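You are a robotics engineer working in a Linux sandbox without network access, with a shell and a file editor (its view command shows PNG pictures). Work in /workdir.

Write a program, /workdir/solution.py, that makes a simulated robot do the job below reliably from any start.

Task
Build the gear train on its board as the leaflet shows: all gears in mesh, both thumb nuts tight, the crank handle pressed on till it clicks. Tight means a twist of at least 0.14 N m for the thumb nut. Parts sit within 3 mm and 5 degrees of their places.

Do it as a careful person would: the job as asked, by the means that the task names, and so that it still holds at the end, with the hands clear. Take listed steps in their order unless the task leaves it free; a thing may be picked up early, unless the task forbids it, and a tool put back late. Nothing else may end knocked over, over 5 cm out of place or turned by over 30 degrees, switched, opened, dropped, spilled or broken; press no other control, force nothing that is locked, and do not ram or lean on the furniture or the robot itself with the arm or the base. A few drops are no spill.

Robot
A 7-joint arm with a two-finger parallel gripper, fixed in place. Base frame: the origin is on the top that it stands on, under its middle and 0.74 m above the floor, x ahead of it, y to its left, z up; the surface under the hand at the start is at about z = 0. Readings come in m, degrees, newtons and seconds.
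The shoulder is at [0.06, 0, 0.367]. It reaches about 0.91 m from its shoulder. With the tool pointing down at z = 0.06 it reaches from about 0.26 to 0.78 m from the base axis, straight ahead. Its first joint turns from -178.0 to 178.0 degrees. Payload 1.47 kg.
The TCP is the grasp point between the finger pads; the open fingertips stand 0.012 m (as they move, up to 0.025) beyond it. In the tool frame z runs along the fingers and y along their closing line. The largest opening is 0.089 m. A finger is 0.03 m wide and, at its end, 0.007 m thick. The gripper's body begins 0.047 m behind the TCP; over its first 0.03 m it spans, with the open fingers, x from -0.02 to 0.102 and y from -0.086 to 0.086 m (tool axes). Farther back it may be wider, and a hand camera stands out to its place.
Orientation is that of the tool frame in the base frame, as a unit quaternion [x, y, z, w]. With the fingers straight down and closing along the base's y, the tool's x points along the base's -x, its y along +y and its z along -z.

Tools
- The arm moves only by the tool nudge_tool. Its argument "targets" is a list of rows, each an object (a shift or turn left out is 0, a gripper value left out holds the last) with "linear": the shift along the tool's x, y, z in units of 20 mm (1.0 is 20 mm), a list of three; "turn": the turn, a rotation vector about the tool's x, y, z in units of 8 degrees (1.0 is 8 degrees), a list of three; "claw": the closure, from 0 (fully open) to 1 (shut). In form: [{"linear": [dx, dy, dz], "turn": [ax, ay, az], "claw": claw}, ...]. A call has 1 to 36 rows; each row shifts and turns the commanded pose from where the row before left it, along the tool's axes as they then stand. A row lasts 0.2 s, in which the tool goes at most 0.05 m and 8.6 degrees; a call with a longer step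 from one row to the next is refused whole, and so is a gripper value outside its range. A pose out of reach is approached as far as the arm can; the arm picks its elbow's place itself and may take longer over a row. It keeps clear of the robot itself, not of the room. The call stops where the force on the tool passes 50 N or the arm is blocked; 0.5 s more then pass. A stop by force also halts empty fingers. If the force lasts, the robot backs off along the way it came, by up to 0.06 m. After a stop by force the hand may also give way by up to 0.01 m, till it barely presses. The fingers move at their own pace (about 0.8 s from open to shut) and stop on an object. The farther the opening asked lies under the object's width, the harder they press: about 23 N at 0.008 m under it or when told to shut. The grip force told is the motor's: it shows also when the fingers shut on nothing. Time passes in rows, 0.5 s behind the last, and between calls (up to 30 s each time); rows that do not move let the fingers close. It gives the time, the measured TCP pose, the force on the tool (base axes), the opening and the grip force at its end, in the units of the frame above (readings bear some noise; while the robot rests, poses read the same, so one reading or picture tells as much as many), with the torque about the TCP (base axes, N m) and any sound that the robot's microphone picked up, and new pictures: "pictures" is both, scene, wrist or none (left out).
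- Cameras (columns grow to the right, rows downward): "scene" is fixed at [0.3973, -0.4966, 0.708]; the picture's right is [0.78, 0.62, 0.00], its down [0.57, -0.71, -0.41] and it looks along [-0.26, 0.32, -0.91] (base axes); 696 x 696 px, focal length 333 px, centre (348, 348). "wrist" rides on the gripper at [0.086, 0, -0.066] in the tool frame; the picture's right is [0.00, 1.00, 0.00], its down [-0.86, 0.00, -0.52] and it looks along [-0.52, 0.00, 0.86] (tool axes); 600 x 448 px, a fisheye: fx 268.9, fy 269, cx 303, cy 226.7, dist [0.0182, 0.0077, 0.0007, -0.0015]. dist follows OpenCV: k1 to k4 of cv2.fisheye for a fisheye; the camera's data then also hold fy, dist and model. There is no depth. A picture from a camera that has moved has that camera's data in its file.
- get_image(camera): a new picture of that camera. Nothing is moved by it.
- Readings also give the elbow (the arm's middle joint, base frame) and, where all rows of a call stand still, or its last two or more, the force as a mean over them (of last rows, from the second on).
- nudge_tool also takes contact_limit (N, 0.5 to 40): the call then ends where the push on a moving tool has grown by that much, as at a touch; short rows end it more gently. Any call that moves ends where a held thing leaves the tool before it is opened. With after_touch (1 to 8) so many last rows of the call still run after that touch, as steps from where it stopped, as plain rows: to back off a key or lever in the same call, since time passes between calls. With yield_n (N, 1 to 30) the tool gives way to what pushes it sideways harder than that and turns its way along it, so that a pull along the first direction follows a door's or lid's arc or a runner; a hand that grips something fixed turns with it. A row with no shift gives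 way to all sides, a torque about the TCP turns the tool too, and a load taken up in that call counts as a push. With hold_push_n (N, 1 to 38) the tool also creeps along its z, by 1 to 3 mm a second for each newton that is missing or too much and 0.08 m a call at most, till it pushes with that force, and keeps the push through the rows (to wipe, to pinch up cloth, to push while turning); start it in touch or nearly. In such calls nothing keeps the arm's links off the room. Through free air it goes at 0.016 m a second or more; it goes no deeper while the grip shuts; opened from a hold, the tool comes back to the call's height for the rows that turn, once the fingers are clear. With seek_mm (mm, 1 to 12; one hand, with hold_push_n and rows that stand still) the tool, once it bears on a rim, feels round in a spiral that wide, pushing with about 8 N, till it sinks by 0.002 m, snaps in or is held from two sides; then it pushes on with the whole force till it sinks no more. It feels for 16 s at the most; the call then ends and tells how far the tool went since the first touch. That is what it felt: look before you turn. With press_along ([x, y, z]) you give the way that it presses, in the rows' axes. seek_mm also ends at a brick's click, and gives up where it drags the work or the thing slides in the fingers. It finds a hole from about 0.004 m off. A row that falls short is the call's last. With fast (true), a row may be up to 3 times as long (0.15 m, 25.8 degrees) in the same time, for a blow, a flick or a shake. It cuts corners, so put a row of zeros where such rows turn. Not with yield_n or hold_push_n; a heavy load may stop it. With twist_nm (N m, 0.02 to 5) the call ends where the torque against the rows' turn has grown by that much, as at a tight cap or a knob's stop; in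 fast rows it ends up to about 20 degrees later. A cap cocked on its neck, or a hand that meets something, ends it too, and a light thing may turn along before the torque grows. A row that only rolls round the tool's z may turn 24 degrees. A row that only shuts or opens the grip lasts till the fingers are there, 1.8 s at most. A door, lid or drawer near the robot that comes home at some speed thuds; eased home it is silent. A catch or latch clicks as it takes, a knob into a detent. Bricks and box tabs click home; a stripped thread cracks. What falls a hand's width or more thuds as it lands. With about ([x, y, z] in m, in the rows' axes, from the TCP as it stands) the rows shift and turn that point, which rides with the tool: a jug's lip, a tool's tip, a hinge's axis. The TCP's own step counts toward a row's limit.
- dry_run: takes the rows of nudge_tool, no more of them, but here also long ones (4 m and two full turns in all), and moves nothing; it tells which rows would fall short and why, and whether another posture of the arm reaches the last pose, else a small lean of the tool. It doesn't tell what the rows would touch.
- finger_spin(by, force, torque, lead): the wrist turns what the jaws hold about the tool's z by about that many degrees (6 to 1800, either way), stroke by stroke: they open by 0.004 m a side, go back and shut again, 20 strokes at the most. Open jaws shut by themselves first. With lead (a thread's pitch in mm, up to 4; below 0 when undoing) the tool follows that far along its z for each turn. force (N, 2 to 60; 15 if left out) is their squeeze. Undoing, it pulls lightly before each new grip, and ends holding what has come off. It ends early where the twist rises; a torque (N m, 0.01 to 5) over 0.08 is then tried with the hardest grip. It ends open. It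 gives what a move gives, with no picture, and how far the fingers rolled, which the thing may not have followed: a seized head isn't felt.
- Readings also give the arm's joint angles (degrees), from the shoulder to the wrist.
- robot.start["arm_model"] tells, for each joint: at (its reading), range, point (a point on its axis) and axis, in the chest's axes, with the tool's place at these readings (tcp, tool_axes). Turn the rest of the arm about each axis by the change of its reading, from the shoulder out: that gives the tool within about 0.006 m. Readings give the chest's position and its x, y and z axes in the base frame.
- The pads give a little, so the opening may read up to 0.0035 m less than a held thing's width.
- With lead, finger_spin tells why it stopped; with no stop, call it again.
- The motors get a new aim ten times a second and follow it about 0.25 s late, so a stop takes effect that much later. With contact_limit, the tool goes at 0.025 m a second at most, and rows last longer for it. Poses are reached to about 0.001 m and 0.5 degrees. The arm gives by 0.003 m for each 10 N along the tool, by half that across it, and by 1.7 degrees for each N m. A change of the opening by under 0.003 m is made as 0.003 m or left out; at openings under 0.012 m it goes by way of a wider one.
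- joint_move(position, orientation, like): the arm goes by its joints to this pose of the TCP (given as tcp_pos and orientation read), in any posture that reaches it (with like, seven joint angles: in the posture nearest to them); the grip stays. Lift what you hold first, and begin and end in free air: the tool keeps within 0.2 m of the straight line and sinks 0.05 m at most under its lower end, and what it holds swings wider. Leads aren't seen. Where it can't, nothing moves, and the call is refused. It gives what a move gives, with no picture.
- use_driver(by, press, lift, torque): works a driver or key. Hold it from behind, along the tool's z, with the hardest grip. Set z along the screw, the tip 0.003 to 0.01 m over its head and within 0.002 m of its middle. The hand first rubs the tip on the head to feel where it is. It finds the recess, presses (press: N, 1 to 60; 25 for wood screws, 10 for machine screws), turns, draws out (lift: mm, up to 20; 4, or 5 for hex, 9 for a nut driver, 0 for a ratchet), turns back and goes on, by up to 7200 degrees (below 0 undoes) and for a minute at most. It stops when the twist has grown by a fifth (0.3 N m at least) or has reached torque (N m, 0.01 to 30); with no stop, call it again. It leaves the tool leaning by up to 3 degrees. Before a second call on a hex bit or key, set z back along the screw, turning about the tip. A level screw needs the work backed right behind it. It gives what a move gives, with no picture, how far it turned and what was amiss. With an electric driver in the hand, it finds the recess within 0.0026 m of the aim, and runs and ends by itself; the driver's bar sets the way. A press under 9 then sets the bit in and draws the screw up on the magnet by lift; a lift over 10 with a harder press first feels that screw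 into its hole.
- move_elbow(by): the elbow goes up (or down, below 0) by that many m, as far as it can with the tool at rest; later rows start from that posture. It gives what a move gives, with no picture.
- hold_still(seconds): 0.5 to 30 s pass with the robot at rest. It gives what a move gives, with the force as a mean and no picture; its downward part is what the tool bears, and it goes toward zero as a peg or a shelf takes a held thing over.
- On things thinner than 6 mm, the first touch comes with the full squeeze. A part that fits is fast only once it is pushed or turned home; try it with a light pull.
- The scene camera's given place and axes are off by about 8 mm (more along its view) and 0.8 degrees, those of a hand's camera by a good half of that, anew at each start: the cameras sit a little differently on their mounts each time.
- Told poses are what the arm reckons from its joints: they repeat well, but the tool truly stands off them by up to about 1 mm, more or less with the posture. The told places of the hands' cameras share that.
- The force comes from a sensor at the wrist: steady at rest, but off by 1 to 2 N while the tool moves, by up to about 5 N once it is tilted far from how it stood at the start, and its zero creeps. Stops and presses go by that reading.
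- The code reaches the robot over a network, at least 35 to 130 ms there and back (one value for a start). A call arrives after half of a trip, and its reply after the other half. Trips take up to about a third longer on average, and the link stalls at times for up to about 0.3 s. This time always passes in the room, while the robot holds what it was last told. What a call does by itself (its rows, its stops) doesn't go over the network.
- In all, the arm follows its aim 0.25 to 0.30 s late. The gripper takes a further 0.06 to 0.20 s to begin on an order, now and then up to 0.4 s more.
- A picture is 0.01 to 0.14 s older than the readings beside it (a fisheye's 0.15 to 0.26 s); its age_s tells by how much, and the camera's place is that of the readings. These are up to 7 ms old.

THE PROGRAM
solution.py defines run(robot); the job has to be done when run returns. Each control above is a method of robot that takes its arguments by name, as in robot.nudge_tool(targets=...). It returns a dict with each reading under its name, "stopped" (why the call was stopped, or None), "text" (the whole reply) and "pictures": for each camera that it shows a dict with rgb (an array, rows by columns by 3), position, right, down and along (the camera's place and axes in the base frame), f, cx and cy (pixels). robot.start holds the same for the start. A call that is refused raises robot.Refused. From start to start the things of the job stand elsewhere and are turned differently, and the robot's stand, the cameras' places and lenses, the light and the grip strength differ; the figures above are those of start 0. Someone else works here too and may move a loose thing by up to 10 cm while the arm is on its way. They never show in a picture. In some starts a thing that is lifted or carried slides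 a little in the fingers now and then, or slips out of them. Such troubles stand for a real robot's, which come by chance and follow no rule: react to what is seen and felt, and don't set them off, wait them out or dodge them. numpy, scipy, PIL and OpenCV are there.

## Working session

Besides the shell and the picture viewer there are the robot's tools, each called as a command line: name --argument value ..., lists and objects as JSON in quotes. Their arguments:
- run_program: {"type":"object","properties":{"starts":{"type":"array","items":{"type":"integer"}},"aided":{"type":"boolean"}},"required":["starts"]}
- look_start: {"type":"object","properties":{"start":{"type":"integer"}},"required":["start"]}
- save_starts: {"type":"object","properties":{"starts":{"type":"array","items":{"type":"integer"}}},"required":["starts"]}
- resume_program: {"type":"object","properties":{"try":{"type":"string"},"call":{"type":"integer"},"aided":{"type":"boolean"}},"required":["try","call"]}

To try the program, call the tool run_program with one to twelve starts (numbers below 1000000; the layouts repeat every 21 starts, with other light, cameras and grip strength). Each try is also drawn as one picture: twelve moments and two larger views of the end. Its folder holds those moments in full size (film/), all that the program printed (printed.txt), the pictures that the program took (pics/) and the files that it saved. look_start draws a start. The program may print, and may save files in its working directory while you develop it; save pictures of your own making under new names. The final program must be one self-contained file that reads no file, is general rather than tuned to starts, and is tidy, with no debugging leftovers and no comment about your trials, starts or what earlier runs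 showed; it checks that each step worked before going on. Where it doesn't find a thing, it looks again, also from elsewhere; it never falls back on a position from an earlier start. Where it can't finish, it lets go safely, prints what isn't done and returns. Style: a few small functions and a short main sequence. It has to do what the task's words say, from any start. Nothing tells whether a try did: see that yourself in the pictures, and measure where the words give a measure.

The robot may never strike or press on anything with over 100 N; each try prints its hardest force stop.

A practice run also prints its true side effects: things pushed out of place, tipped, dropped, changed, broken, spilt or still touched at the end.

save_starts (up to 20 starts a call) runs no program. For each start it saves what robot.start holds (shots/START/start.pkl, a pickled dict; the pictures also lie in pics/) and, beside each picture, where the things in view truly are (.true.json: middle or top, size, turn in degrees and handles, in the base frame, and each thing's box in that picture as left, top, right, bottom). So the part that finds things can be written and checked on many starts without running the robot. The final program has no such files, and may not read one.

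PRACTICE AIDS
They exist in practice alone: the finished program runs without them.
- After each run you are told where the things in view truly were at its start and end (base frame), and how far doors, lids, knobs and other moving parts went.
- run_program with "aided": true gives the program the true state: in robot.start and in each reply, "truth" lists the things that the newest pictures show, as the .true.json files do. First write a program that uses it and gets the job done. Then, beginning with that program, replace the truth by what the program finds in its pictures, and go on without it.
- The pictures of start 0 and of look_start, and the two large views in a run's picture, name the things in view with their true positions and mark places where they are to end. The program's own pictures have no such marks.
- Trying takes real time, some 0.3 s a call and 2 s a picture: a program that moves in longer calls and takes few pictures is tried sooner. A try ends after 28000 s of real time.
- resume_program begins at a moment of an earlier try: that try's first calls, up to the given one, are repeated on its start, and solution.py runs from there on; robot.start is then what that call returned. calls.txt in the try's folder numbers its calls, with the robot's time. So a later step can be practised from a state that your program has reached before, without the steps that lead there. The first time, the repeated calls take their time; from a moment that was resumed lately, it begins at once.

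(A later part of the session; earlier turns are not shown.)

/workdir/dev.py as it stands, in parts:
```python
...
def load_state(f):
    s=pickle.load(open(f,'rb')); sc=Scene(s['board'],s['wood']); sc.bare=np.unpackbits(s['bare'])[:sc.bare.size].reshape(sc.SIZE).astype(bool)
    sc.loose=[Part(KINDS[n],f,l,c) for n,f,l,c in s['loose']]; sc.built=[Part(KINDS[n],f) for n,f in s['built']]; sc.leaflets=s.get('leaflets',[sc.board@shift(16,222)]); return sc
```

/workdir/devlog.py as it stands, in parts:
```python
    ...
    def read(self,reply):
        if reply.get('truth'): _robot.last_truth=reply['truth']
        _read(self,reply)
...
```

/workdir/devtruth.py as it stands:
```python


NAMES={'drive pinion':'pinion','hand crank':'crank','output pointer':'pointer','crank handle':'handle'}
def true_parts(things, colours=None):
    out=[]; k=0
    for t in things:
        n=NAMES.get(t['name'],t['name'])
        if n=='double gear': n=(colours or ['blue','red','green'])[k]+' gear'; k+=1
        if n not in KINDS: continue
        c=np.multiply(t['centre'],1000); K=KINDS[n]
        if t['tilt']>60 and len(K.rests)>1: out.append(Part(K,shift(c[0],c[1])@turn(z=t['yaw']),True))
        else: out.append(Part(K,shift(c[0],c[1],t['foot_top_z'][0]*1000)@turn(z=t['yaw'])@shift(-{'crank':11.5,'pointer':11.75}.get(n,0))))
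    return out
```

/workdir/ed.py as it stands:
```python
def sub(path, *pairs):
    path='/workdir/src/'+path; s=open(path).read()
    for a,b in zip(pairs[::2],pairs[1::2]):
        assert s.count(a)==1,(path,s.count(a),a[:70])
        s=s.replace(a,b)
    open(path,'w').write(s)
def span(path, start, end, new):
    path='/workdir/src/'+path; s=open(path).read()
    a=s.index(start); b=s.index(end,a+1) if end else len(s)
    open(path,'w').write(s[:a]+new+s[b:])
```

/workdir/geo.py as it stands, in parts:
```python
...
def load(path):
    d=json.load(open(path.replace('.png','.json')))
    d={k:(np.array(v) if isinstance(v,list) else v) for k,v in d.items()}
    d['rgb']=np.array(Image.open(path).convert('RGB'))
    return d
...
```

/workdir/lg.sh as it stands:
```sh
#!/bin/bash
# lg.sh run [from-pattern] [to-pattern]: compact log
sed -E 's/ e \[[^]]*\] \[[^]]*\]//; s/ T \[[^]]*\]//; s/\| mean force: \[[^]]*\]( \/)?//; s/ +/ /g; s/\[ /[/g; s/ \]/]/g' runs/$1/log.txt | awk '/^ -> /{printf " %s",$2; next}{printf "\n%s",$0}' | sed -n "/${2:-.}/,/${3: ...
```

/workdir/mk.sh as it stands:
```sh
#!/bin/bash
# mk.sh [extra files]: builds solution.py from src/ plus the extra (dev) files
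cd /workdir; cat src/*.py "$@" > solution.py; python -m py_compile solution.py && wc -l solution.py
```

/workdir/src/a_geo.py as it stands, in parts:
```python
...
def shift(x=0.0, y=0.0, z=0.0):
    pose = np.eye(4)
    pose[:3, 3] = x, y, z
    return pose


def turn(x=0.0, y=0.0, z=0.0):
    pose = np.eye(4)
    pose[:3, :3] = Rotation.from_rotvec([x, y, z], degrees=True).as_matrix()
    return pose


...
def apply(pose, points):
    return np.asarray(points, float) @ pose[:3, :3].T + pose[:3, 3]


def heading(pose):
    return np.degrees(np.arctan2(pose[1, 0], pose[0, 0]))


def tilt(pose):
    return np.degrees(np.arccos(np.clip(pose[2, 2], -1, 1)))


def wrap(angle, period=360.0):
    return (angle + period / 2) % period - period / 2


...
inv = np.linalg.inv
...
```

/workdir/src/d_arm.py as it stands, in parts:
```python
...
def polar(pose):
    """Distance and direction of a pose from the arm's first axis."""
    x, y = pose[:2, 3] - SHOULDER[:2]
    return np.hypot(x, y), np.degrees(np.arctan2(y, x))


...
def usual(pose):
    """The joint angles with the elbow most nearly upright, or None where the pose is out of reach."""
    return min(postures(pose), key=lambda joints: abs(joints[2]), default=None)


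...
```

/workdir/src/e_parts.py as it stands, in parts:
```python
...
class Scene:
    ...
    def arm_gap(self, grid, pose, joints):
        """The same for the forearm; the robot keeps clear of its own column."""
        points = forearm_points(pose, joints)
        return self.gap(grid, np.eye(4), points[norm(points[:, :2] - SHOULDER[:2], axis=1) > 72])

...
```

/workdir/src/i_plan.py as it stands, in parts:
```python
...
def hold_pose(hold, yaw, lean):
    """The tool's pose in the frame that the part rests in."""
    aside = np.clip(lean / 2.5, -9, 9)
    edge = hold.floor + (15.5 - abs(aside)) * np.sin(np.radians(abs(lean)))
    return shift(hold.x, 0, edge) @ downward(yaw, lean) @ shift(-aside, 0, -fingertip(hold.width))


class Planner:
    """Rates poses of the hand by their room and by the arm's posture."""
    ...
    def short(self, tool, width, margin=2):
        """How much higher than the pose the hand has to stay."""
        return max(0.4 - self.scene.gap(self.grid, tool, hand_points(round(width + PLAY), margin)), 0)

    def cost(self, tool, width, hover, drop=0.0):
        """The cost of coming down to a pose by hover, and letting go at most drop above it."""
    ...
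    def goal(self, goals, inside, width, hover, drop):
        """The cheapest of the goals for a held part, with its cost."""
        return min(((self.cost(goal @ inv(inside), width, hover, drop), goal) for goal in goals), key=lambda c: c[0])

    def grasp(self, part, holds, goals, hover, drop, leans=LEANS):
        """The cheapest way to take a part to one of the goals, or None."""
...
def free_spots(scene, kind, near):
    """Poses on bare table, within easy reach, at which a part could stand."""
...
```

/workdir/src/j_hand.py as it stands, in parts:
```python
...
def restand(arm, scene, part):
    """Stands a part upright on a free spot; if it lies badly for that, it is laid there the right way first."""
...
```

```bash
cd /workdir && python - <<'E'
from ed import *
sub('i_plan.py','(15.5 - abs(aside))','(17 - abs(aside))')
E
cat > /tmp/t1.py <<'E'
exec(open('/workdir/dev.py').read())
sc=load_state(sorted(glob.glob('/workdir/runs/014_start2/state*'))[-1])
h=[p for p in sc.loose if p.kind.name=='handle'][0]
for flip in (0,180):
    h.frame=h.frame@turn(z=flip)
    print(polar(h.frame), wrap(heading(h.frame)-polar(h.frame)[1]))
    pl=Planner(sc)
    t=time.time()
    spots=list(itertools.islice(free_spots(sc,h.kind,h.middle),3))
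    for fr in spots:
        g=pl.grasp(h,h.rest.holds[:2],fr,40,3)
        if g: print(g.inside, polar(fr[0]), 180-tilt(g.goal@inv(g.inside)), pl.short(g.goal@inv(g.inside),17)); break
    print(time.time()-t)
E
python /tmp/t1.py
```

```text
(np.float64(603.6978958726062), np.float64(-52.95719725818149)) -172.0428027418185
    grasp cost 200 None
    grasp cost 200 None
    grasp cost 200 None
0.2072761058807373
(np.float64(603.6978958726062), np.float64(-52.95719725818149)) 7.957197258181452
    grasp cost 200 None
    grasp cost 200 None
    grasp cost 200 None
0.38090014457702637
```

```bash
cd /workdir && cat > /tmp/t1.py <<'E'
exec(open('/workdir/dev.py').read())
sc=load_state(sorted(glob.glob('/workdir/runs/014_start2/state*'))[-1])
h=[p for p in sc.loose if p.kind.name=='handle'][0]
print(apply(inv(sc.board),h.middle))
for flip in (0,180):
    h.frame=h.frame@turn(z=flip)
    pl=Planner(sc)
    spots=list(itertools.islice(free_spots(sc,h.kind,h.middle),3))
    print([s[0][:2,3] for s in spots])
    for hold in h.rest.holds[:2]:
      for yaw,lean in ((0,-65),(0,-60),(0,-55),(180,25),(180,30),(180,35)):
        tool=h.frame@hold_pose(hold,yaw,lean); inside=inv(tool)@h.pose
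        print(hold.x,yaw,lean,'short %.1f'%pl.short(tool,17),'cost',pl.cost(tool,17,40),[ (round(pl.goal(fr,inside,17,40,3)[0],1), round(min(pl.short(g@inv(inside),17) for g in fr),1)) for fr in spots])
E
python /tmp/t1.py
```

```text
[182.32 164.05   8.5 ]
[array([ 399.41, -339.41]), array([ 110.17, -477.37]), array([ 399.79, -246.87])]
-2.1500000000000004 0 -65 short 1904.8 cost inf [(np.float64(2.4), 0), (np.float64(0.8), 0), (np.float64(2.8), 0)]
-2.1500000000000004 0 -60 short 1874.2 cost inf [(np.float64(8.2), 0), (np.float64(6.7), 0), (np.float64(9.0), 0)]
-2.1500000000000004 0 -55 short 1842.8 cost inf [(np.float64(10.7), np.float64(0.4)), (np.float64(7.1), np.float64(0.4)), (np.float64(9.3), np.float64(0.4))]
-2.1500000000000004 180 25 short 16.7 cost inf [(inf, np.float64(9.9)), (inf, np.float64(9.9)), (inf, np.float64(9.9))]
-2.1500000000000004 180 30 short 21.8 cost inf [(inf, np.float64(8.2)), (inf, np.float64(8.2)), (inf, np.float64(8.2))]
-2.1500000000000004 180 35 short 29.1 cost inf [(inf, np.float64(7.0)), (inf, np.float64(7.0)), (inf, np.float64(7.0))]
-10.15 0 -65 short 1909.7 cost inf [(np.float64(2.3), 0), (np.float64(0.8), 0), (np.float64(2.8), 0)]
-10.15 0 -60 short 1880.0 cost inf [(np.float64(2.1), 0), (np.float64(0.8), 0), (np.float64(2.9), 0)]
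-10.15 0 -55 short 1849.4 cost inf [(np.float64(4.2), 0), (np.float64(0.7), 0), (np.float64(2.8), 0)]
-10.15 180 25 short 12.9 cost inf [(np.float64(31.8), np.float64(1.9)), (np.float64(29.6), np.float64(1.9)), (np.float64(31.0), np.float64(1.9))]
-10.15 180 30 short 20.1 cost inf [(np.float64(28.6), np.float64(0.2)), (np.float64(26.8), np.float64(0.2)), (np.float64(29.2), np.float64(0.2))]
-10.15 180 35 short 39.7 cost inf [(np.float64(8.4), 0), (np.float64(6.7), 0), (np.float64(7.7), 0)]
[array([ 399.41, -339.41]), array([ 110.17, -477.37]), array([ 399.79, -246.87])]
-2.1500000000000004 0 -65 short 60.8 cost inf [(np.float64(2.4), 0), (np.float64(0.8), 0), (np.float64(2.8), 0)]
-2.1500000000000004 0 -60 short 47.9 cost inf [(np.float64(8.2), 0), (np.float64(6.7), 0), (np.float64(9.0), 0)]
-2.1500000000000004 0 -55 short 35.6 cost inf [(np.float64(10.7), np.float64(0.4)), (np.float64(7.1), np.float64(0.4)), (np.float64(9.3), np.float64(0.4))]
-2.1500000000000004 180 25 short 0.0 cost inf [(inf, np.float64(9.9)), (inf, np.float64(9.9)), (inf, np.float64(9.9))]
-2.1500000000000004 180 30 short 1.8 cost inf [(inf, np.float64(8.2)), (inf, np.float64(8.2)), (inf, np.float64(8.2))]
-2.1500000000000004 180 35 short 13.2 cost inf [(inf, np.float64(7.0)), (inf, np.float64(7.0)), (inf, np.float64(7.0))]
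-10.15 0 -65 short 65.7 cost inf [(np.float64(2.3), 0), (np.float64(0.8), 0), (np.float64(2.8), 0)]
-10.15 0 -60 short 53.8 cost inf [(np.float64(2.1), 0), (np.float64(0.8), 0), (np.float64(2.9), 0)]
-10.15 0 -55 short 42.3 cost inf [(np.float64(4.2), 0), (np.float64(0.7), 0), (np.float64(2.8), 0)]
-10.15 180 25 short 0.0 cost inf [(np.float64(31.8), np.float64(1.9)), (np.float64(29.6), np.float64(1.9)), (np.float64(31.0), np.float64(1.9))]
-10.15 180 30 short 8.6 cost inf [(np.float64(28.6), np.float64(0.2)), (np.float64(26.8), np.float64(0.2)), (np.float64(29.2), np.float64(0.2))]
-10.15 180 35 short 24.5 cost inf [(np.float64(8.4), 0), (np.float64(6.7), 0), (np.float64(7.7), 0)]
```

```bash
cd /workdir && cat > /tmp/t1.py <<'E'
exec(open('/workdir/dev.py').read())
sc=load_state(sorted(glob.glob('/workdir/runs/014_start2/state*'))[-1])
h=[p for p in sc.loose if p.kind.name=='handle'][0]
def pick(arm,scene,part,grasp): print('PICK',grasp.inside[:3,3])
def set_down(arm,scene,frames,lying=False): print('SET',len(frames),frames[0][:2,3],lying,[round(heading(f)) for f in frames])
class A: pass
for flip in (0,180):
    h.frame=h.frame@turn(z=flip)
    t=time.time()
    restand(None,sc,h)
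    print(time.time()-t)
E
python /tmp/t1.py | grep -v 'grasp cost 200'; ./mk.sh devlog.py
```

```text
    grasp cost 78 (60, -47, 17)
    grasp cost 10 (0, 8, 17)
PICK [-15.   0.  18.]
SET 1 [ 399.41 -339.41] True [-90]
0.3922436237335205
    grasp cost 78 (60, -47, 17)
    grasp cost 4 (0, 8, 17)
PICK [15.  0. 18.]
SET 1 [ 399.41 -339.41] True [-90]
0.5341215133666992
1406 solution.py
```

run_program --starts '[2,8]' --aided true

```text
start 2: the program ran to its end; ended at 833 s after 435 calls; force stops 0; side effects: none; picture: runs/015_start2/film.png
truly, at the start (base frame, m): drive pinion middle [0.373, -0.166, 0.029], turned -30.0 degrees; double gear middle [0.488, 0.08, 0.011], turned -105.0 degrees; double gear middle [0.2, -0.058, 0.011], turned -39.0 degrees; double gear middle [0.269, 0.083, 0.011], turned -21.0 degrees; output gear middle [0.338, -0.041, 0.012], turned -75.0 degrees; short spacer middle [0.28, -0.585, 0.006], turned 176.0 degrees; short spacer middle [0.233, -0.659, 0.006], turned 76.0 degrees; medium spacer middle [0.151, -0.305, 0.012], turned -170.0 degrees; medium spacer middle [0.299, -0.544, 0.012], turned -128.0 degrees; long spacer middle [0.433, -0.382, 0.017], turned -26.0 degrees; bridge bar middle [0.12, -0.491, 0.005], turned -96.0 degrees; hand crank middle [0.186, -0.58, 0.011], turned 153.0 degrees; output pointer middle [0.435, -0.708, 0.005], turned -110.0 degrees; thumb nut middle [0.399, -0.258, 0.007], turned -34.0 degrees; thumb nut middle [0.558, -0.587, 0.007], turned 100.0 degrees; crank handle middle [0.424, -0.483, 0.009], turned 143.0 degrees
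truly, at the end (base frame, m): drive pinion middle [0.26, -0.194, 0.05], turned -31.0 degrees; double gear middle [0.26, -0.247, 0.032], turned -167.0 degrees; double gear middle [0.26, -0.3, 0.043], turned -113.0 degrees; double gear middle [0.26, -0.353, 0.055], turned -110.0 degrees; output gear middle [0.26, -0.405, 0.068], turned -148.0 degrees; bridge bar middle [0.26, -0.3, 0.071], turned -90.0 degrees; hand crank middle [0.186, -0.58, 0.011], turned 153.0 degrees; output pointer middle [0.435, -0.708, 0.005], turned -110.0 degrees; thumb nut middle [0.26, -0.247, 0.084], turned 161.0 degrees; thumb nut middle [0.558, -0.587, 0.007], turned 100.0 degrees; crank handle middle [0.424, -0.483, 0.009], turned 143.0 degrees; gear train leaflet middle [0.579, -0.314, 0.133], turned -89.0 degrees
built 12 | TROUBLE the thumb nut cannot be grasped where it is | TROUBLE the thumb nut cannot be grasped where it is | TROUBLE the thumb nut cannot be grasped where it is | TROUBLE the thumb nut cannot be grasped where it is | TROUBLE the thumb nut cannot be grasped where it is | Not done: thumb nut

start 8: the program ran to its end; ended at 593 s after 343 calls; force stops 0; side effects: none; picture: runs/015_start8/film.png
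truly, at the start (base frame, m): drive pinion middle [0.354, 0.119, 0.029], turned -178.0 degrees; double gear middle [0.459, 0.275, 0.011], turned 9.0 degrees; double gear middle [0.234, 0.057, 0.011], turned -40.0 degrees; double gear middle [0.167, 0.228, 0.011], turned 103.0 degrees; output gear middle [0.395, 0.016, 0.012], turned -7.0 degrees; short spacer middle [0.216, -0.471, 0.006], turned -119.0 degrees; short spacer middle [0.445, -0.203, 0.006], turned -150.0 degrees; medium spacer middle [0.167, -0.218, 0.012], turned 174.0 degrees; medium spacer middle [0.27, -0.462, 0.012], turned 158.0 degrees; long spacer middle [0.126, -0.274, 0.017], turned -19.0 degrees; bridge bar middle [0.375, -0.235, 0.005], turned -60.0 degrees; hand crank middle [0.465, -0.566, 0.011], turned 86.0 degrees; output pointer middle [0.131, -0.618, 0.005], turned -131.0 degrees; thumb nut middle [0.428, -0.333, 0.007], turned -91.0 degrees; thumb nut middle [0.271, -0.625, 0.007], turned -67.0 degrees; crank handle middle [0.382, -0.446, 0.009], turned 83.0 degrees
truly, at the end (base frame, m): drive pinion middle [0.26, -0.095, 0.05], turned 150.0 degrees; double gear middle [0.26, -0.147, 0.032], turned -108.0 degrees; double gear middle [0.26, -0.2, 0.044], turned -149.0 degrees; double gear middle [0.26, -0.253, 0.055], turned 11.0 degrees; output gear middle [0.26, -0.305, 0.068], turned -29.0 degrees; short spacer middle [0.216, -0.471, 0.006], turned -119.0 degrees; medium spacer middle [0.151, -0.121, 0.012], turned 169.0 degrees; bridge bar middle [0.375, -0.235, 0.005], turned -60.0 degrees; hand crank middle [0.465, -0.566, 0.011], turned 86.0 degrees; output pointer middle [0.131, -0.618, 0.005], turned -131.0 degrees; thumb nut middle [0.428, -0.333, 0.007], turned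 -91.0 degrees; thumb nut middle [0.271, -0.625, 0.007], turned -67.0 degrees; crank handle middle [0.382, -0.446, 0.009], turned 83.0 degrees; gear train leaflet middle [0.579, -0.199, 0.133], turned -89.0 degrees
built 8 | TROUBLE the medium spacer is not in the fingers | TROUBLE the way is barred | TROUBLE the way is barred | TROUBLE the way is barred | TROUBLE the way is barred | Not done: medium spacer
```

```bash
cd /workdir && W=170 ./lg.sh 015_start2 | head -230
```

```text
spot 0.92571783 [260. -305.] -89.99999999999999
spot 0.905418 [260. -300.] -89.99999999999999
calibrate 0.86 [-1.16 1.99 -3.28 0.18 0.06 0.01 -0.8 -0.14 0. 0. 0. -0.18] [259.86 -299.2] -90.17601152956516
 elbow [-43. -7. 22. 153. 5. 28. -4.] [-43. -7. 22. 153. 5. 28. -4.] [-0.07 0.37 0.31]
 elbow [-12. -38. 28. 174. 27. 38. -18.] [-7. -36. 20. 175. 20. 36. -13.] [-0.19 0.42 0.1]
 elbow [29. -36. 30. 173. 29. 37. -20.] [35. -34. 22. 174. 21. 35. -14.] [-0.6 0.74 0.47]
 elbow [72. -93. -101. 77. -66. 38. -34.] [110. -54. -168. 78. 54. 32. -99.] [1.21 0.34 0.02]
leaflet 0.819927990436554 [13.96 224.24] 1.0
STEP short spacer 2 0 t 128.2
 unwind [109.9 -54.5 -167.7 78. 54.3 32. -98.5] True
 located short spacer 0 score 0.83 share 0.80 [279.58 -584.03 5.62] 0.0 x_024_near
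 grasp cost 2 (0, -21, 20)
 gripped t 150.9 p [279.9 -583.7 26.6] F [0.6, 0.0, 0.2] w 19.9 21.9 q [-63, 56, -8, 84, 11, 40, 14] 
 in hand [0.62 0.51 0.53 0.36 0.35 0.25 0.24] [0.22 0. 0.1] [0.06 -0.02 -0.01] swell -0.13 TRUE-fit [0.3 -0.8 0.1] tilt 0/0 x_025_held
 board 0.81 [0.11 -0.45 -0.4]
 lowered to 68.0, left 0.3 t 161.9 p [259.3 -299. 95.] F [0.8, -1.0, 0.4] w 19.9 22.2 q [-50, 11, -6, 151, 3, 18, 2] | 
 lowered to 25.0, left 0.3 t 166.1 p [259.2 -299. 52.] F [0.8, -2.9, 1.3] w 19.9 22.1 q [-54, 20, -2, 150, 3, 10, 2] | 
 lowered to 21.0, left -0.1 t 167.7 p [259.2 -298.9 47.6] F [0.4, -2.6, 2.3] w 19.9 21.5 q [-54, 21, -2, 150, 3, 9, 2] | 
 board 0.85 [0.31 -0.45 -0.18]
 inspected short spacer share 0.74 [0.11 0.09 -0.29] yaw 120.0 TRUE-fit [0. 0.9 -0.7] tilt 0/0 x_026_seat
STEP medium spacer 3 0 t 175.2
 located medium spacer 0 score 0.67 share 0.79 [298.44 -543.93 11.37] 0.0 x_027_near
 grasp cost 1 (0, 6, 20)
 gripped t 189.9 p [298.7 -544.1 34.1] F [0.4, 0.0, 0.3] w 19.9 21.6 q [-61, 50, -6, 95, 8, 35, -11] 
 in hand [0.67 0.57 0.58 0.53 0.61 0.43 0.38] [0.03 -0.05 0.01] [0.2 0.12 0.04] swell -0.05 TRUE-fit [0.1 -0.3 -0.4] tilt 0/0 x_028_held
 board 0.7 [0.37 -0.05 -0.18]
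 lowered to 81.0, left 0.6 t 200.5 p [260.1 -352.5 115.7] F [0.6, 0.0, 0.0] w 19.9 21.4 q [-51, 13, -9, 142, 4, 26, -3] | 
 lowered to 25.0, left -1.3 t 205.7 p [259.7 -352.7 57.8] F [0.7, -0.4, 0.4] w 19.9 21.8 q [-53, 24, -6, 141, 8, 16, -6] | 
 lowered to 21.0, left 1.1 t 206.9 p [259.9 -352.6 56.2] F [1.0, -1.9, 0.5] w 19.9 21.8 q [-53, 24, -6, 141, 8, 16, -6] | 
 board 0.82 [0.15 -0.2 -0.39]
 inspected medium spacer share 0.71 [0.47 0.15 0.84] yaw 90.0 TRUE-fit [-0.1 1.5 0.2] tilt 0/0 x_029_seat
STEP long spacer 4 0 t 214.2
 located long spacer 0 score 0.78 share 0.62 [432.64 -381.75 17.12] 0.0 x_030_near
 grasp cost 2 (0, -14, 20)
 gripped t 228.6 p [432.9 -382.1 42.9] F [0.6, -0.2, 0.5] w 19.9 22.1 q [-41, 40, -5, 112, 6, 28, 10] 
 in hand [0.53 0.42 0.43 0.4 0.41 0.18 0.18] [0.26 -0.45 0.11] [0.1 0.02 0.03] swell -0.11 TRUE-fit [0.2 0.2 -0.7] tilt 0/0 x_031_held
 board 0.63 [-0.07 -0.1 -0.3]
 lowered to 68.0, left 0.8 t 239.1 p [259.6 -404.4 111.8] F [1.1, -2.8, 1.0] w 19.9 22.3 q [-52, 20, -11, 133, 6, 27, -8] | 
 lowered to 25.0, left 0.6 t 243.3 p [259.5 -404.8 68.6] F [1.3, -3.2, 0.0] w 19.9 21.9 q [-56, 27, -7, 132, 7, 21, -8] | 
 lowered to 21.0, left 0.2 t 244.9 p [259.6 -404.7 64.2] F [0.6, -0.4, 0.2] w 19.9 22.1 q [-56, 28, -7, 132, 7, 21, -9] | 
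 board 0.84 [0.41 -0.11 -0.3]
 inspected long spacer share 0.61 [0.49 0.06 1.09] yaw 90.0 TRUE-fit [0.1 0.9 1.2] tilt 0/0 x_032_seat
STEP pinion 0 0 t 252.2
 located pinion 0 score 0.77 share 0.63 [372.07 -165.75 28.99] 32.314589388270036 x_033_near
 grasp cost 2 (0, 0, 15.5)
 gripped t 266.0 p [371.7 -166.8 72.9] F [0.5, -0.1, 0.2] w 15.6 22.2 q [-36, 15, 6, 152, -8, 13, 6] 
 in hand [0.67 0.47 0.28 0.34 0.28 0.19 0.14] [-0.14 -1.06 0.03] [0.6 -0.24 0.15] swell -0.03 TRUE-fit [0.7 0.5 -0.5] tilt 0/1 x_034_held
 board 0.87 [-0.3 -0.37 -0.08]
 lowered to 68.0, left -0.0 t 276.2 p [259.4 -193.8 140.9] F [0.4, -0.2, -0.2] w 15.6 22.0 q [-48, -13, 4, 168, 0, 25, -13] | 
 lowered to 25.0, left -0.6 t 280.4 p [259.5 -194.2 97.3] F [0.3, 1.1, -0.4] w 15.6 21.8 q [-49, 0, 4, 168, -4, 13, -11] | 
 lowered to 21.0, left 0.8 t 281.8 p [259.5 -194.2 94.7] F [0.4, 0.7, -0.1] w 15.6 21.5 q [-49, 0, 4, 168, -4, 12, -10] | 
 board 0.84 [-0.11 -0.54 -0.03]
 inspected pinion share 0.66 [0.04 0.12 -0.11] yaw 121.4 TRUE-fit [-0.2 -0.1 -0.1] tilt 0/0 x_035_seat
STEP blue gear 1 0 t 288.5
 located blue gear 0 score 0.75 share 0.70 [488.13 80.33 11.] 14.986620923633687 x_036_near
 grasp cost 3 (0, -11, 33.3)
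 gripped t 303.6 p [488.4 80.4 35.1] F [0.7, -0.2, 0.1] w 33.6 22.1 q [-2, 31, 10, 133, -18, 16, 24] 
 in hand [0.56 0.45 0.47 0.45 0.46 0.33 0.14] [-0.2 -0.49 0.11] [0.3 0.4 0.15] swell -0.18 TRUE-fit [0. 0.5 -0.1] tilt 0/1 x_037_held
 board 0.76 [-0.07 -0.21 -0.17]
 lowered to 81.0, left -0.4 t 315.5 p [260.2 -247.6 115.8] F [0.4, 0.0, -0.3] w 33.6 22.1 q [-41, 1, -10, 159, -1, 21, 13] | 
 lowered to 33.0, left -0.9 t 320.1 p [260. -247.5 67.3] F [1.1, -0.4, -0.6] w 33.6 22.0 q [-43, 13, -6, 158, 6, 10, 8] | 
 lowered to 21.0, left 1.1 t 323.1 p [259.9 -247.6 57.3] F [1.5, -0.5, 0.1] w 33.6 21.8 q [-44, 15, -5, 158, 7, 8, 7] | 
 board 0.78 [-0.27 -0.47 -0.13]
 inspected blue gear share 0.67 [0.08 0.08 -0.47] yaw 42.3 TRUE-fit [-0.2 0.3 -0.5] tilt 0/0 x_038_seat
STEP red gear 2 0 t 330.4
 located red gear 0 score 0.61 share 0.62 [200.74 -57.69 11.] 20.770507340191596 x_039_near
 grasp cost 19 (15, 28, 33.3)
 gripped t 345.1 p [200.4 -57.3 39.7] F [0.3, 0.0, 0.6] w 33.6 21.6 q [-26, 11, -3, 174, -46, 11, 12] 
 in hand [0.49 0.39 0.39 0.39 0.4 0.33 0.17] [-0.92 -0.01 -0.08] [0.1 0.2 0.11] swell -0.19 TRUE-fit [0.4 -0.2 -0.4] tilt 0/0 x_040_held
 board 0.67 [0.33 0.08 0.04]
 lowered to 68.0, left 1.2 t 356.8 p [260. -300.4 108.6] F [-1.3, -3.0, 0.9] w 33.6 22.0 q [-47, 15, -10, 138, 8, 42, 4] | 
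 lowered to 44.5, left -0.7 t 359.4 p [260.1 -300.5 83.2] F [-1.2, -3.4, 0.7] w 33.6 21.0 q [-50, 20, -8, 138, 9, 38, 4] | 
 lowered to 32.5, left 0.4 t 362.4 p [260.2 -300.5 72.3] F [-1.1, -3.2, 0.7] w 33.6 21.4 q [-50, 21, -7, 137, 10, 37, 3] | 
 board 0.82 [0.14 -0.37 -0.16]
 inspected red gear share 0.68 [0.31 0.28 0.25] yaw 35.9 TRUE-fit [-0.3 0.7 -0.2] tilt 0/0 x_041_seat
STEP green gear 3 0 t 370.1
 elbow [-3. -12. 31. 176. 19. 21. -12.] [-3. -12. 31. 176. 19. 21. -12.] [-1.24 -1.12 1.13]
 located green gear 0 score 0.77 share 0.68 [269.05 82.91 11.] 39.295549739536966 x_042_near
 grasp cost 4 (0, 3, 33.3)
 gripped t 387.9 p [269.2 82.5 35.] F [0.6, -0.3, -0.1] w 33.6 21.9 q [32, 18, -22, 171, -40, -11, 26] 
 in hand [0.57 0.45 0.46 0.45 0.45 0.42 0.12] [-0.15 0.04 0.11] [-0.13 0.77 0.23] swell -0.21 TRUE-fit [0. -0.6 -0.6] tilt 0/1 x_043_held
 board 0.52 [0.43 0.2 -0.07]
 lowered to 81.0, left -0.7 t 401.3 p [259.7 -353. 115.4] F [0.7, -0.4, -0.3] w 33.6 21.7 q [-45, 14, -14, 142, 8, 26, -1] | 
 lowered to 56.0, left -0.2 t 403.9 p [260. -352.8 90.9] F [0.4, -0.4, -0.4] w 33.6 21.9 q [-46, 18, -13, 141, 11, 22, -3] | 
 lowered to 44.0, left 0.4 t 406.9 p [259.6 -353. 79.5] F [0.6, -0.1, -0.2] w 33.6 22.2 q [-49, 20, -10, 141, 11, 20, -3] | 
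 board 0.7 [0.39 -0.27 -0.08]
 inspected green gear share 0.68 [0.38 0.13 0.49] yaw 39.6 TRUE-fit [0. 1.1 0.5] tilt 0/0 x_044_seat
STEP output gear 4 0 t 414.5
 located output gear 0 score 0.73 share 0.75 [337.24 -40.6 11.98] 44.616041454149325 x_045_near
 grasp cost 2 (0, -7, 15.5)
 gripped t 429.4 p [337.5 -40. 38.7] F [0.4, -0.1, 0.1] w 15.6 21.7 q [-16, 18, -2, 162, -39, -1, 37] 
 in hand [0.61 0.51 0.51 0.51 0.5 0.21 0.14] [0.2 -0.04 0.19] [0.31 0.3 0.56] swell -0.16 TRUE-fit [0.4 -0.6 -0.4] tilt 0/1 x_046_held
 board 0.58 [0.21 0.14 0.09]
 lowered to 68.0, left 0.9 t 441.2 p [260.1 -405.3 107.8] F [-0.1, -0.2, 0.0] w 15.6 22.0 q [-70, 20, 6, 132, -5, 28, 28] | 
 lowered to 67.5, left -0.2 t 442.0 p [260.3 -405.2 106.2] F [0.3, -0.1, -0.3] w 15.6 21.9 q [-70, 21, 6, 132, -5, 28, 28] | 
 lowered to 55.5, left -0.1 t 445.0 p [259.8 -405.2 94.3] F [0.5, -0.3, 0.0] w 15.6 21.7 q [-70, 23, 6, 132, -6, 26, 29] | 
 board 0.6 [0.77 -0.3 -0.02]
 inspected output gear share 0.77 [0.2 0.15 -0.97] yaw 62.4 TRUE-fit [0.1 0.8 -1.5] tilt 0/0 x_047_seat
STEP medium spacer 1 0 t 453.3
 located medium spacer 0 score 0.70 share 0.88 [150.19 -304.21 11.37] 0.0 x_048_near
 grasp cost 2 (0, -2, 20)
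 gripped t 468.6 p [150.7 -304.6 33.7] F [0.2, -0.1, 0.0] w 19.9 21.7 q [-78, 22, 2, 157, -14, 2, 12] 
 elbow [-73. -4. 23. 160. 5. 24. 6.] [-73. -4. 23. 160. 5. 24. 6.] [-2.14 2. 1.91]
 in hand [0.68 0.61 0.7 0.56 0.66 0.55 0.66] [0.12 0.07 0.06] [0.15 1.58 0.19] swell -0.10 TRUE-fit [0.7 -0.7 -0.6] tilt 0/2 x_049_held
 board 0.76 [-0.15 -0.8 -0.3]
 lowered to 81.0, left 0.2 t 480.0 p [260. -247.7 114.9] F [1.1, -2.6, 0.6] w 19.9 21.1 q [-74, 1, 22, 158, 2, 22, 22] | 
 lowered to 47.0, left 1.0 t 483.4 p [259.7 -247.8 81.7] F [0.7, -2.8, 0.8] w 19.9 21.9 q [-72, 10, 18, 158, -8, 15, 28] | 
 lowered to 43.0, left -0.0 t 485.3 p [259.6 -247.8 76.7] F [0.6, -1.4, 0.5] w 19.9 21.3 q [-74, 11, 19, 158, -11, 14, 31] | stopped in row 5: the force on the tool chang
 elbow [-76. -6. 26. 158. -2. 31. -48.] [-76. -6. 26. 158. -2. 31. -48.] [0.48 -0.87 0.05]
 board 0.64 [0.01 -0.18 -0.32]
 inspected medium spacer share 0.77 [0.51 0.34 0.8] yaw 90.0 TRUE-fit [-0.5 0.6 0.2] tilt 0/0 x_050_seat
STEP short spacer 2 0 t 494.1
 located short spacer 0 score 0.85 share 0.84 [232.61 -658.56 5.63] 0.0 x_051_near
 grasp cost 1 (0, 0, 20)
 gripped t 508.1 p [232.8 -658.9 27.] F [0.5, -0.4, 0.0] w 19.9 21.8 q [-78, 67, 4, 62, -5, 50, 2] 
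 in hand [0.64 0.51 0.59 0.51 0.31 0.32 0.24] [0.06 0.31 0.02] [0.06 0.08 0.1] swell -0.04 TRUE-fit [0.4 -0.4 -0.3] tilt 0/0 x_052_held
 board 0.6 [0.25 -0.41 -0.17]
 lowered to 68.0, left -0.3 t 519.5 p [260.1 -299.6 94.7] F [0.5, -0.3, -0.2] w 19.9 21.9 q [-72, 11, 14, 151, -11, 18, 13] | 
 lowered to 58.5, left -0.0 t 520.9 p [259.7 -299.7 85.5] F [0.6, -0.3, -0.1] w 19.9 22.0 q [-71, 13, 13, 151, -12, 16, 14] | 
 lowered to 54.5, left -0.0 t 522.3 p [259.9 -299.8 81.5] F [0.5, -0.1, 0.8] w 19.9 21.8 q [-70, 14, 12, 151, -13, 16, 15] | 
 elbow [-84. -3. 23. 156. 13. 25. -72.] [-84. -3. 23. 156. 13. 25. -72.] [0.82 -0.62 1.08]
 board 0.72 [-0.09 -0.42 -0.37]
 inspected short spacer share 0.79 [1.11 -0.3 2.68] yaw 105.0 TRUE-fit [-1.2 0.8 2.7] tilt 0/0 x_053_seat
 grasp cost 1 (0, -4, 20)
 elbow [-81. -1. 25. 151. 1. 30. 4.] [-81. -1. 25. 151. 1. 30. 4.] [-0.13 -0.99 0.61]
 gripped t 546.1 p [260.2 -299.3 82.7] F [-1.5, -1.4, 0.0] w 19.9 22.0 q [-82, 15, 22, 151, -20, 16, 19] 
 elbow [-85. 9. 27. 151. -11. 22. 12.] [-85. 9. 27. 151. -11. 22. 12.] [-0.19 -1.1 2.41]
 in hand [0.46 0.38 0.4 0.29 0.2 0.09 0.23] [1.64 -0.22 0.57] [0.02 0.03 -0.07] swell -0.23 TRUE-fit [-1.8 -0.3 1.6] tilt 1/0 x_054_held
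 board 0.6 [0.21 -0.11 -0.04]
 lowered to 68.0, left 0.8 t 556.5 p [259.5 -299.3 94.9] F [1.3, -2.6, 0.7] w 19.9 21.7 q [-83, 12, 24, 151, -16, 18, 17] | 
 lowered to 58.5, left 0.2 t 558.1 p [259.7 -299.1 84.8] F [1.5, -4.1, 1.2] w 19.9 22.2 q [-81, 14, 21, 151, -19, 16, 19] | 
 lowered to 54.5, left 2.2 t 559.8 p [259.8 -299.1 82.8] F [1.4, -3.2, 0.7] w 19.9 22.6 q [-81, 15, 21, 151, -20, 16, 19] | stopped in row 5: the force on the tool change
 lowered to 54.5, left 2.2 t 562.1 p [259.8 -299.1 82.8] F [1.1, -3.1, 0.4] w 19.9 21.9 q [-81, 15, 21, 151, -20, 16, 16] | stopped in row 3: the force on the tool change
 lowered to 54.5, left 2.2 t 564.2 p [259.8 -299.1 82.8] F [1.7, -3.1, 0.2] w 19.9 22.4 q [-80, 15, 20, 151, -19, 16, 22] | stopped in row 3: the force on the tool change
 lowered to 54.5, left 2.2 t 566.5 p [259.6 -299.2 82.8] F [1.5, -3.0, 0.2] w 19.9 22.4 q [-82, 15, 21, 151, -20, 16, 14] | stopped in row 3: the force on the tool change
 lowered to 54.5, left 2.1 t 568.7 p [259.8 -299.2 82.7] F [0.7, -3.0, 4.5] w 19.9 22.3 q [-79, 14, 19, 151, -17, 16, 23] | 
 elbow [-96. -4. 36. 156. 15. 26. -74.] [-96. -4. 36. 156. 15. 26. -74.] [-0.88 -0.52 -0.17]
 board 0.74 [-0.21 -0.35 -0.34]
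 inspected short spacer share 0.78 [0.14 -0.11 -0.06] yaw 105.0 TRUE-fit [-0. 0.7 0.1] tilt 0/0 x_055_seat
STEP bridge bar 2 0 t 578.5
 located bridge bar 0 score 0.59 share 0.87 [118.84 -490.38 4.73] 83.40387572235309 x_056_near
 grasp cost 4 (0, -13, 22)
 gripped t 592.3 p [118.4 -490.1 25.4] F [0.8, 0.0, -0.1] w 22.1 21.8 q [-86, 38, 2, 120, -3, 22, 16] 
 in hand [0.83 0.73 0.73 0.71 0.31 0.72 0.26] [-0.18 -0.16 0.23] [0. -0.13 -0.2] swell -0.15 TRUE-fit [0.8 -0.4 -0.5] tilt 0/0 x_057_held
 board 0.81 [0.14 0.03 0.02]
 lowered to 81.0, left -0.4 t 603.2 p [259.7 -299.6 106.3] F [0.3, 0.0, -0.3] w 22.1 21.7 q [-65, 9, 8, 152, -4, 20, 37] | 
 lowered to 78.0, left 0.0 t 604.2 p [259.7 -299.5 103.7] F [0.8, -0.1, -0.2] w 22.1 21.7 q [-65, 9, 8, 152, -4, 20, 37] | 
 lowered to 66.0, left 10.5 t 605.9 p [259.9 -299.5 102.2] F [0.5, 0.7, 0.8] w 22.1 21.5 q [-65, 10, 8, 152, -4, 19, 38] | stopped in row 5: the force on the tool changed
 board 0.67 [0.07 -0.48 -0.06]
 inspected bridge bar share 0.81 [-0.03 -0.12 -0.13] yaw -180.0 TRUE-fit [-0. 0.8 -0.3] tilt 0/0 x_058_seat
STEP thumb nut 1 0 t 614.3
 located thumb nut 0 score 0.73 share 0.91 [398.82 -257.99 7.] 25.356719933563845 x_059_near
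 grasp cost 3 (0, 3, 25.5)
 gripped t 627.3 p [398.6 -257.5 27.6] F [0.8, 0.0, 0.0] w 26.0 22.0 q [-46, 32, 7, 136, -15, 14, 9] 
 in hand [0.92 0.82 0.29 0.83 0.3 0.82 0.29] [0.14 -0.38 0.15] [0.01 0.06 -0.14] swell -0.27 TRUE-fit [-0.1 0.2 0.3] tilt 1/1 x_060_held
 board 0.69 [-0.37 -0.72 -0.35]
 lowered to 86.5, left -0.1 t 636.6 p [259.6 -246.9 114.2] F [0.4, -0.1, -0.2] w 26.0 22.1 q [-62, 1, 11, 160, -1, 19, -20] | 
 spun t 698.6 p [259.5 -247.1 110.4] F [0.4, 0.2, 0.3] w 39.1 0.1 q [-29, 2, -22, 160, 3, 18, 147] fingers rolled: 1070.0 / strokes: 7
 spun t 758.6 p [260.2 -247.1 107.] F [0.4, 0.2, 0.2] w 39.1 0.0 q [-18, 3, -31, 161, 3, 16, 158] fingers rolled: 910.0 / strokes: 6
 spun t 793.5 p [259.9 -247. 106.1] F [0.2, -0.2, -0.2] w 39.1 0.1 q [-22, 3, -28, 161, 3, 16, 85] fingers rolled: 311.0 / strokes: 4 / stopped: the twist at the wrist ro
 elbow [-18. -14. -34. 157. -18. 39. -36.] [-18. -14. -34. 157. -18. 39. -36.] [-0.01 -0.37 0.12]
 board 0.6 [-0.1 -0.28 0.32]
 inspected thumb nut share 0.82 [-0.04 -0.23 0.13] yaw 132.1 TRUE-fit [-0.1 0.1 -0.4] tilt 0/0 x_061_seat
STEP thumb nut 3 0 t 804.1
 located thumb nut 0 score 0.73 share 0.83 [557.43 -587.43 6.99] 40.78449229830144 x_062_near
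 grasp cost 200 None
 grasp cost 200 None
 grasp cost 200 None
 grasp cost 200 None
TROUBLE the thumb nut cannot be grasped where it is
 t 809.5 p [492.8 -598. 70.8] F [0.0, 0.3, -0.2] w 88.8 0.0 q [-58, 72, -8, 53, 52, 55, -102] 
STEP thumb nut 3 1 t 809.5
 located thumb nut 0 score 0.73 share 0.83 [557.41 -587.7 7.] 40.26051034079306 x_063_near
 grasp cost 200 None
 grasp cost 200 None
 grasp cost 200 None
 grasp cost 200 None
TROUBLE the thumb nut cannot be grasped where it is
 t 813.7 p [492.1 -599.4 70.9] F [0.3, 0.1, 0.0] w 88.8 0.1 q [-59, 72, -8, 52, 52, 56, -101] 
STEP thumb nut 3 2 t 813.7
 located thumb nut 0 score 0.78 share 0.94 [557.56 -587.53 7.] 39.74755959084816 x_064_near
 grasp cost 200 None
 grasp cost 200 None
 grasp cost 200 None
 grasp cost 200 None
TROUBLE the thumb nut cannot be grasped where it is
 t 818.1 p [504. -596.6 81.8] F [0.1, -0.1, 0.0] w 88.8 0.1 q [-53, 73, -14, 47, 44, 58, -90] 
STEP thumb nut 3 3 t 818.1
 located thumb nut 0 score 0.75 share 0.85 [557.3 -587.47 6.99] 40.43480360402727 x_065_near
 grasp cost 200 None
 grasp cost 200 None
 grasp cost 200 None
 grasp cost 200 None
TROUBLE the thumb nut cannot be grasped where it is
 t 822.6 p [492.6 -599.3 70.9] F [-0.1, -0.1, 0.0] w 88.8 0.1 q [-59, 72, -7, 52, 51, 55, -101] 
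STEP thumb nut 3 4 t 822.6
 located thumb nut 0 score 0.74 share 0.84 [557.29 -587.44 6.99] 40.73835132567401 x_066_near
 grasp cost 200 None
 grasp cost 200 None
 grasp cost 200 None
 grasp cost 200 None
TROUBLE the thumb nut cannot be grasped where it is
 t 826.7 p [492.6 -599.3 70.9] F [0.1, -0.1, 0.1] w 88.8 0.1 q [-59, 72, -7, 52, 51, 55, -101] 
Not done: thumb nut
 elbow [-32. -32. -22. 151. -13. 60. 11.] [-46. -30. -10. 151. -6. 59. 5.] [-0.81 0.17 0.2]
```

```bash
cd /workdir && W=200 ./lg.sh 015_start8 'STEP medium spacer 1 0' | head -60
```

```text
STEP medium spacer 1 0 t 497.2
 elbow [-37. -9. -31. 172. -14. 21. 10.] [-37. -9. -31. 172. -14. 21. 10.] [-0.86 -1.16 0.47]
 located medium spacer 0 score 0.58 share 0.74 [167.09 -218.54 11.37] 0.0 x_049_near
 grasp cost 7 (0, 79, 20)
 gripped t 514.0 p [166.8 -218.4 33.8] F [-0.4, 0.4, -0.3] w 0.0 22.1 q [-69, 18, 12, 170, 26, -8, -98] 
TROUBLE the medium spacer is not in the fingers
 t 514.0 p [166.8 -218.4 33.8] F [-0.4, 0.4, -0.3] w 0.0 22.1 q [-69, 18, 12, 170, 26, -8, -98] 
STEP medium spacer 1 1 t 514.0
 elbow [-25. -10. -46. 172. -21. 22. 14.] [-25. -10. -46. 172. -21. 22. 14.] [-0.8 -1.57 0.16]
 elbow [-11. -4. -40. 167. -9. 41. 1.] [-11. -4. -40. 167. -9. 41. 1.] [0.18 -0.89 0.19]
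 located medium spacer 0 score 0.77 share 0.77 [150.81 -121.51 11.36] 0.0 x_050_near
 grasp cost 61 (20, -142, 20)
TROUBLE the way is barred
 t 533.8 p [152.6 -120.1 151.7] F [0.5, -0.2, 0.2] w 30.8 0.1 q [-36, -31, -7, 176, -16, 54, 165] | stops so far: 1 / stopped in row 32: the arm was blocked (arm near the robot's body); the commanded 
STEP medium spacer 1 2 t 533.8
 elbow [-18. -4. -36. 166. -4. 42. 4.] [-18. -4. -36. 166. -4. 42. 4.] [1.54 0.26 -3.11]
 located medium spacer 0 score 0.76 share 0.82 [150.82 -121.66 11.36] 0.0 x_051_near
 grasp cost 61 (20, -142, 20)
TROUBLE the way is barred
 t 550.7 p [153.7 -123. 141.] F [-0.1, 0.2, 0.6] w 31.2 0.1 q [-39, -26, -3, 175, -14, 50, 165] | stops so far: 2 / stopped in row 33: the arm was blocked (arm near the robot's body); the commanded po
STEP medium spacer 1 3 t 550.7
 elbow [-25. -4. -29. 166. -3. 42. 3.] [-25. -4. -29. 166. -3. 42. 3.] [1.15 0.74 -1.93]
 located medium spacer 0 score 0.77 share 0.80 [150.78 -121.61 11.36] 0.0 x_052_near
 grasp cost 61 (20, -142, 20)
TROUBLE the way is barred
 t 567.6 p [152.7 -123.5 148.2] F [0.4, -0.1, 0.6] w 31.2 0.1 q [-39, -29, -4, 175, -14, 52, 164] | stops so far: 3 / stopped in row 33: the arm was blocked (arm near the robot's body); the commanded 
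STEP medium spacer 1 4 t 567.6
 elbow [-25. -4. -29. 166. -3. 42. 4.] [-25. -4. -29. 166. -3. 42. 4.] [1.12 -0.12 -2.03]
 located medium spacer 0 score 0.77 share 0.81 [150.87 -121.83 11.36] 0.0 x_053_near
 grasp cost 61 (20, -142, 20)
TROUBLE the way is barred
 t 584.4 p [153.2 -123.4 142.1] F [0.3, 0.3, 0.1] w 30.8 0.0 q [-39, -26, -4, 176, -14, 50, 165] | stops so far: 4 / stopped in row 33: the arm was blocked (arm near the robot's body); the commanded p
Not done: medium spacer
 elbow [-7. -36. -35. 150. -22. 63. 19.] [-25. -32. -19. 151. -11. 60. 10.] [-0.57 -0.49 -0.2]
```

```bash
cd /workdir && cat > /tmp/t1.py <<'E'
exec(open('/workdir/dev.py').read())
sc=load_state(sorted(glob.glob('/workdir/runs/015_start2/state*'))[-1])
h=[p for p in sc.loose if p.kind.name=='thumb nut'][0]
print(h.middle,apply(inv(sc.leaflets[0]),h.middle), polar(h.frame))
pl=Planner(sc); hold=h.rest.holds[1]
for roll in range(-150,151,15):
    row=[]
    for lean in range(-60,41,10):
        yaw=roll+polar(h.frame)[1]-heading(h.frame)
        tool=h.frame@hold_pose(hold,yaw,lean); j=usual(tool); j2=usual(shift(z=40)@tool)
        row.append('    -    ' if j is None or j2 is None else '%4.0f/%4.0f'%(pl.short(tool,27),sc.arm_gap(pl.grid,tool,j)))
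    print('%4d'%roll,' '.join(row))
E
python /tmp/t1.py
```

```text
[ 557.56 -587.53    7.  ] [274.71  69.56   7.  ] (np.float64(769.9096300624831), np.float64(-49.73978885395706))
-150     -         -         -         -         -         -         -         -      127/ 170  103/ 154   88/ 148
-135     -         -         -         -         -         -         -         -         -       74/ 162   62/ 152
-120     -         -         -         -         -         -         -         -         -         -         -    
-105     -         -         -         -         -         -         -         -         -         -         -    
 -90     -         -         -         -         -         -         -         -         -         -         -    
 -75     -         -         -         -         -         -         -         -         -         -         -    
 -60     -     1903/ -41     -         -         -         -         -         -         -         -         -    
 -45  224/  15  207/  49  184/  75  165/  86     -         -         -         -         -         -         -    
 -30  201/  81  190/ 132  178/ 137  154/ 131  128/ 120     -         -         -         -         -         -    
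 -15  177/  -7  169/ -14  163/ 139  157/ 159  135/ 141     -         -         -         -         -         -    
   0  142/  29  139/  74  140/ 115  142/ 150  140/ 153     -         -         -         -         -         -    
  15  111/ -15  109/  91  118/ 129  130/ 159  134/ 165     -         -         -         -         -         -    
  30   85/ 147   83/ 143   88/ 148  103/ 154  127/ 170     -         -         -         -         -         -    
  45   41/ 135   51/ 155   62/ 152   74/ 162     -         -         -         -         -         -         -    
  60     -       21/ 145     -         -         -         -         -         -         -         -         -    
  75     -         -         -         -         -         -         -         -         -         -         -    
  90     -         -         -         -         -         -         -         -         -         -         -    
 105     -         -         -         -         -         -         -         -         -         -         -    
 120     -         -         -         -         -         -         -         -         -         -         -    
 135     -         -         -         -         -         -         -         -         -      172/  86  192/  75
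 150     -         -         -         -         -         -         -         -      128/ 120  154/ 131  178/ 137
```

View /workdir/runs/015_start2/film.png

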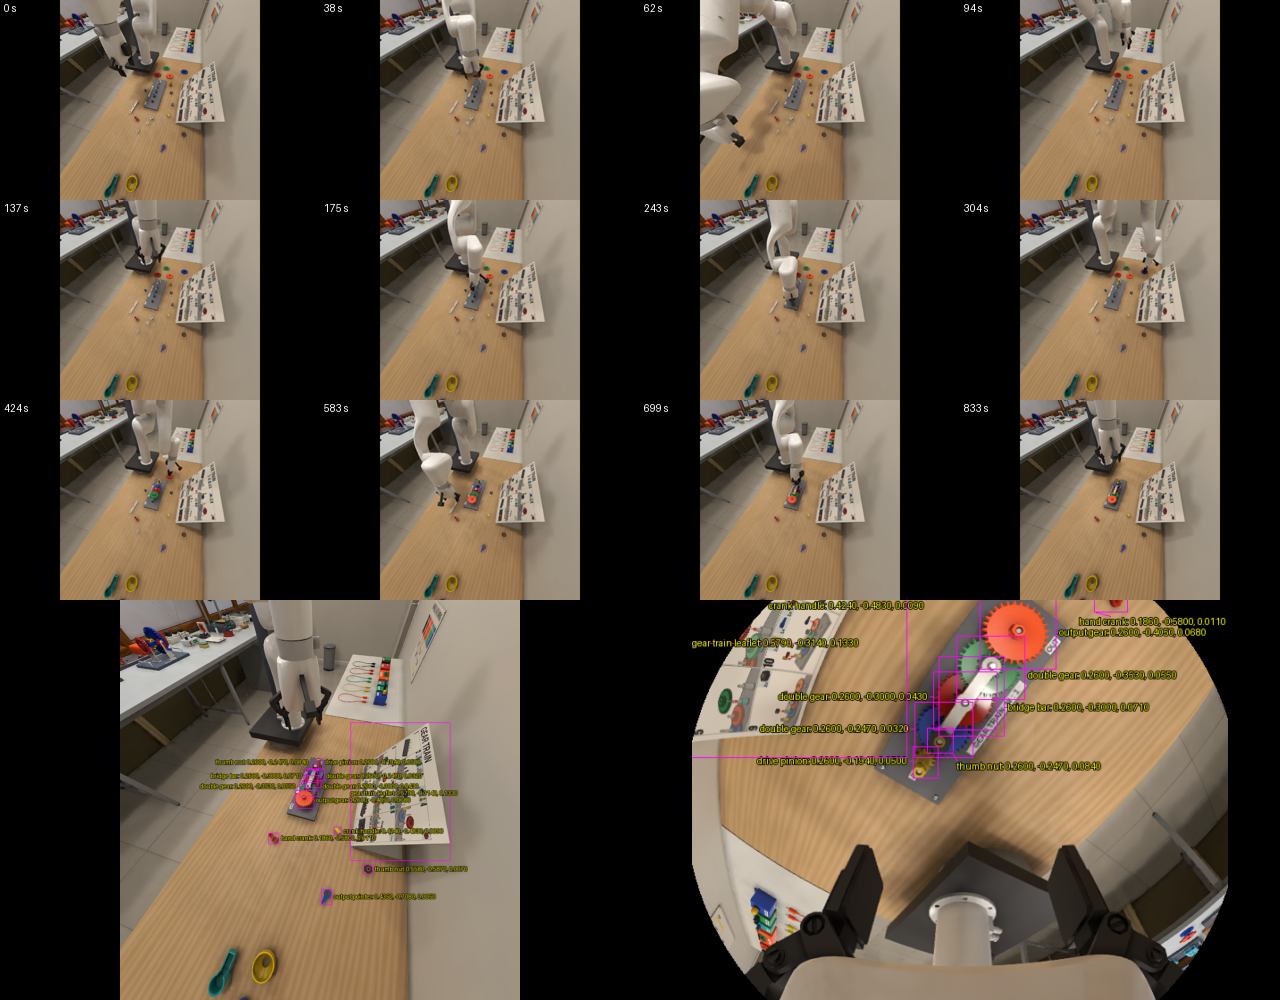

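```bash
cd /workdir && cat devtruth.py; python - <<'E'
import json
for s in range(21):
    T=json.load(open(f'/workdir/shots/{s}/pics/000_scene.true.json'))
    names=[t['name'] for t in T['things']]
    print(s,len(names),[ (t['centre'],t['size'],t['yaw'] if 'yaw' in t else t) for t in T['things'] if 'leaflet' in t['name']])
print(T.keys(), T['things'][0])
E
ls boards.pkl
```

```text
NAMES={'drive pinion':'pinion','hand crank':'crank','output pointer':'pointer','crank handle':'handle'}
def true_parts(things, colours=None):
    out=[]; k=0
    for t in things:
        n=NAMES.get(t['name'],t['name'])
        if n=='double gear': n=(colours or ['blue','red','green'])[k]+' gear'; k+=1
        if n not in KINDS: continue
        c=np.multiply(t['centre'],1000); K=KINDS[n]
        if t['tilt']>60 and len(K.rests)>1: out.append(Part(K,shift(c[0],c[1])@turn(z=t['yaw']),True))
        else: out.append(Part(K,shift(c[0],c[1],t['foot_top_z'][0]*1000)@turn(z=t['yaw'])@shift(-{'crank':11.5,'pointer':11.75}.get(n,0))))
    return out
0 16 []
1 16 []
2 16 []
3 16 []
4 16 []
5 16 []
6 16 []
7 16 []
8 16 []
9 16 []
10 16 []
11 16 []
12 16 []
13 16 []
14 16 []
15 16 []
16 16 []
17 16 []
18 16 []
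19 16 []
20 16 []
dict_keys(['time_s', 'things']) {'name': 'drive pinion', 'centre': [0.47, 0.096, 0.029], 'size': [0.034, 0.034, 0.058], 'yaw': 14.0, 'tilt': 0, 'foot_top_z': [0.0, 0.058], 'box': [317, 304, 326, 321]}
boards.pkl
```

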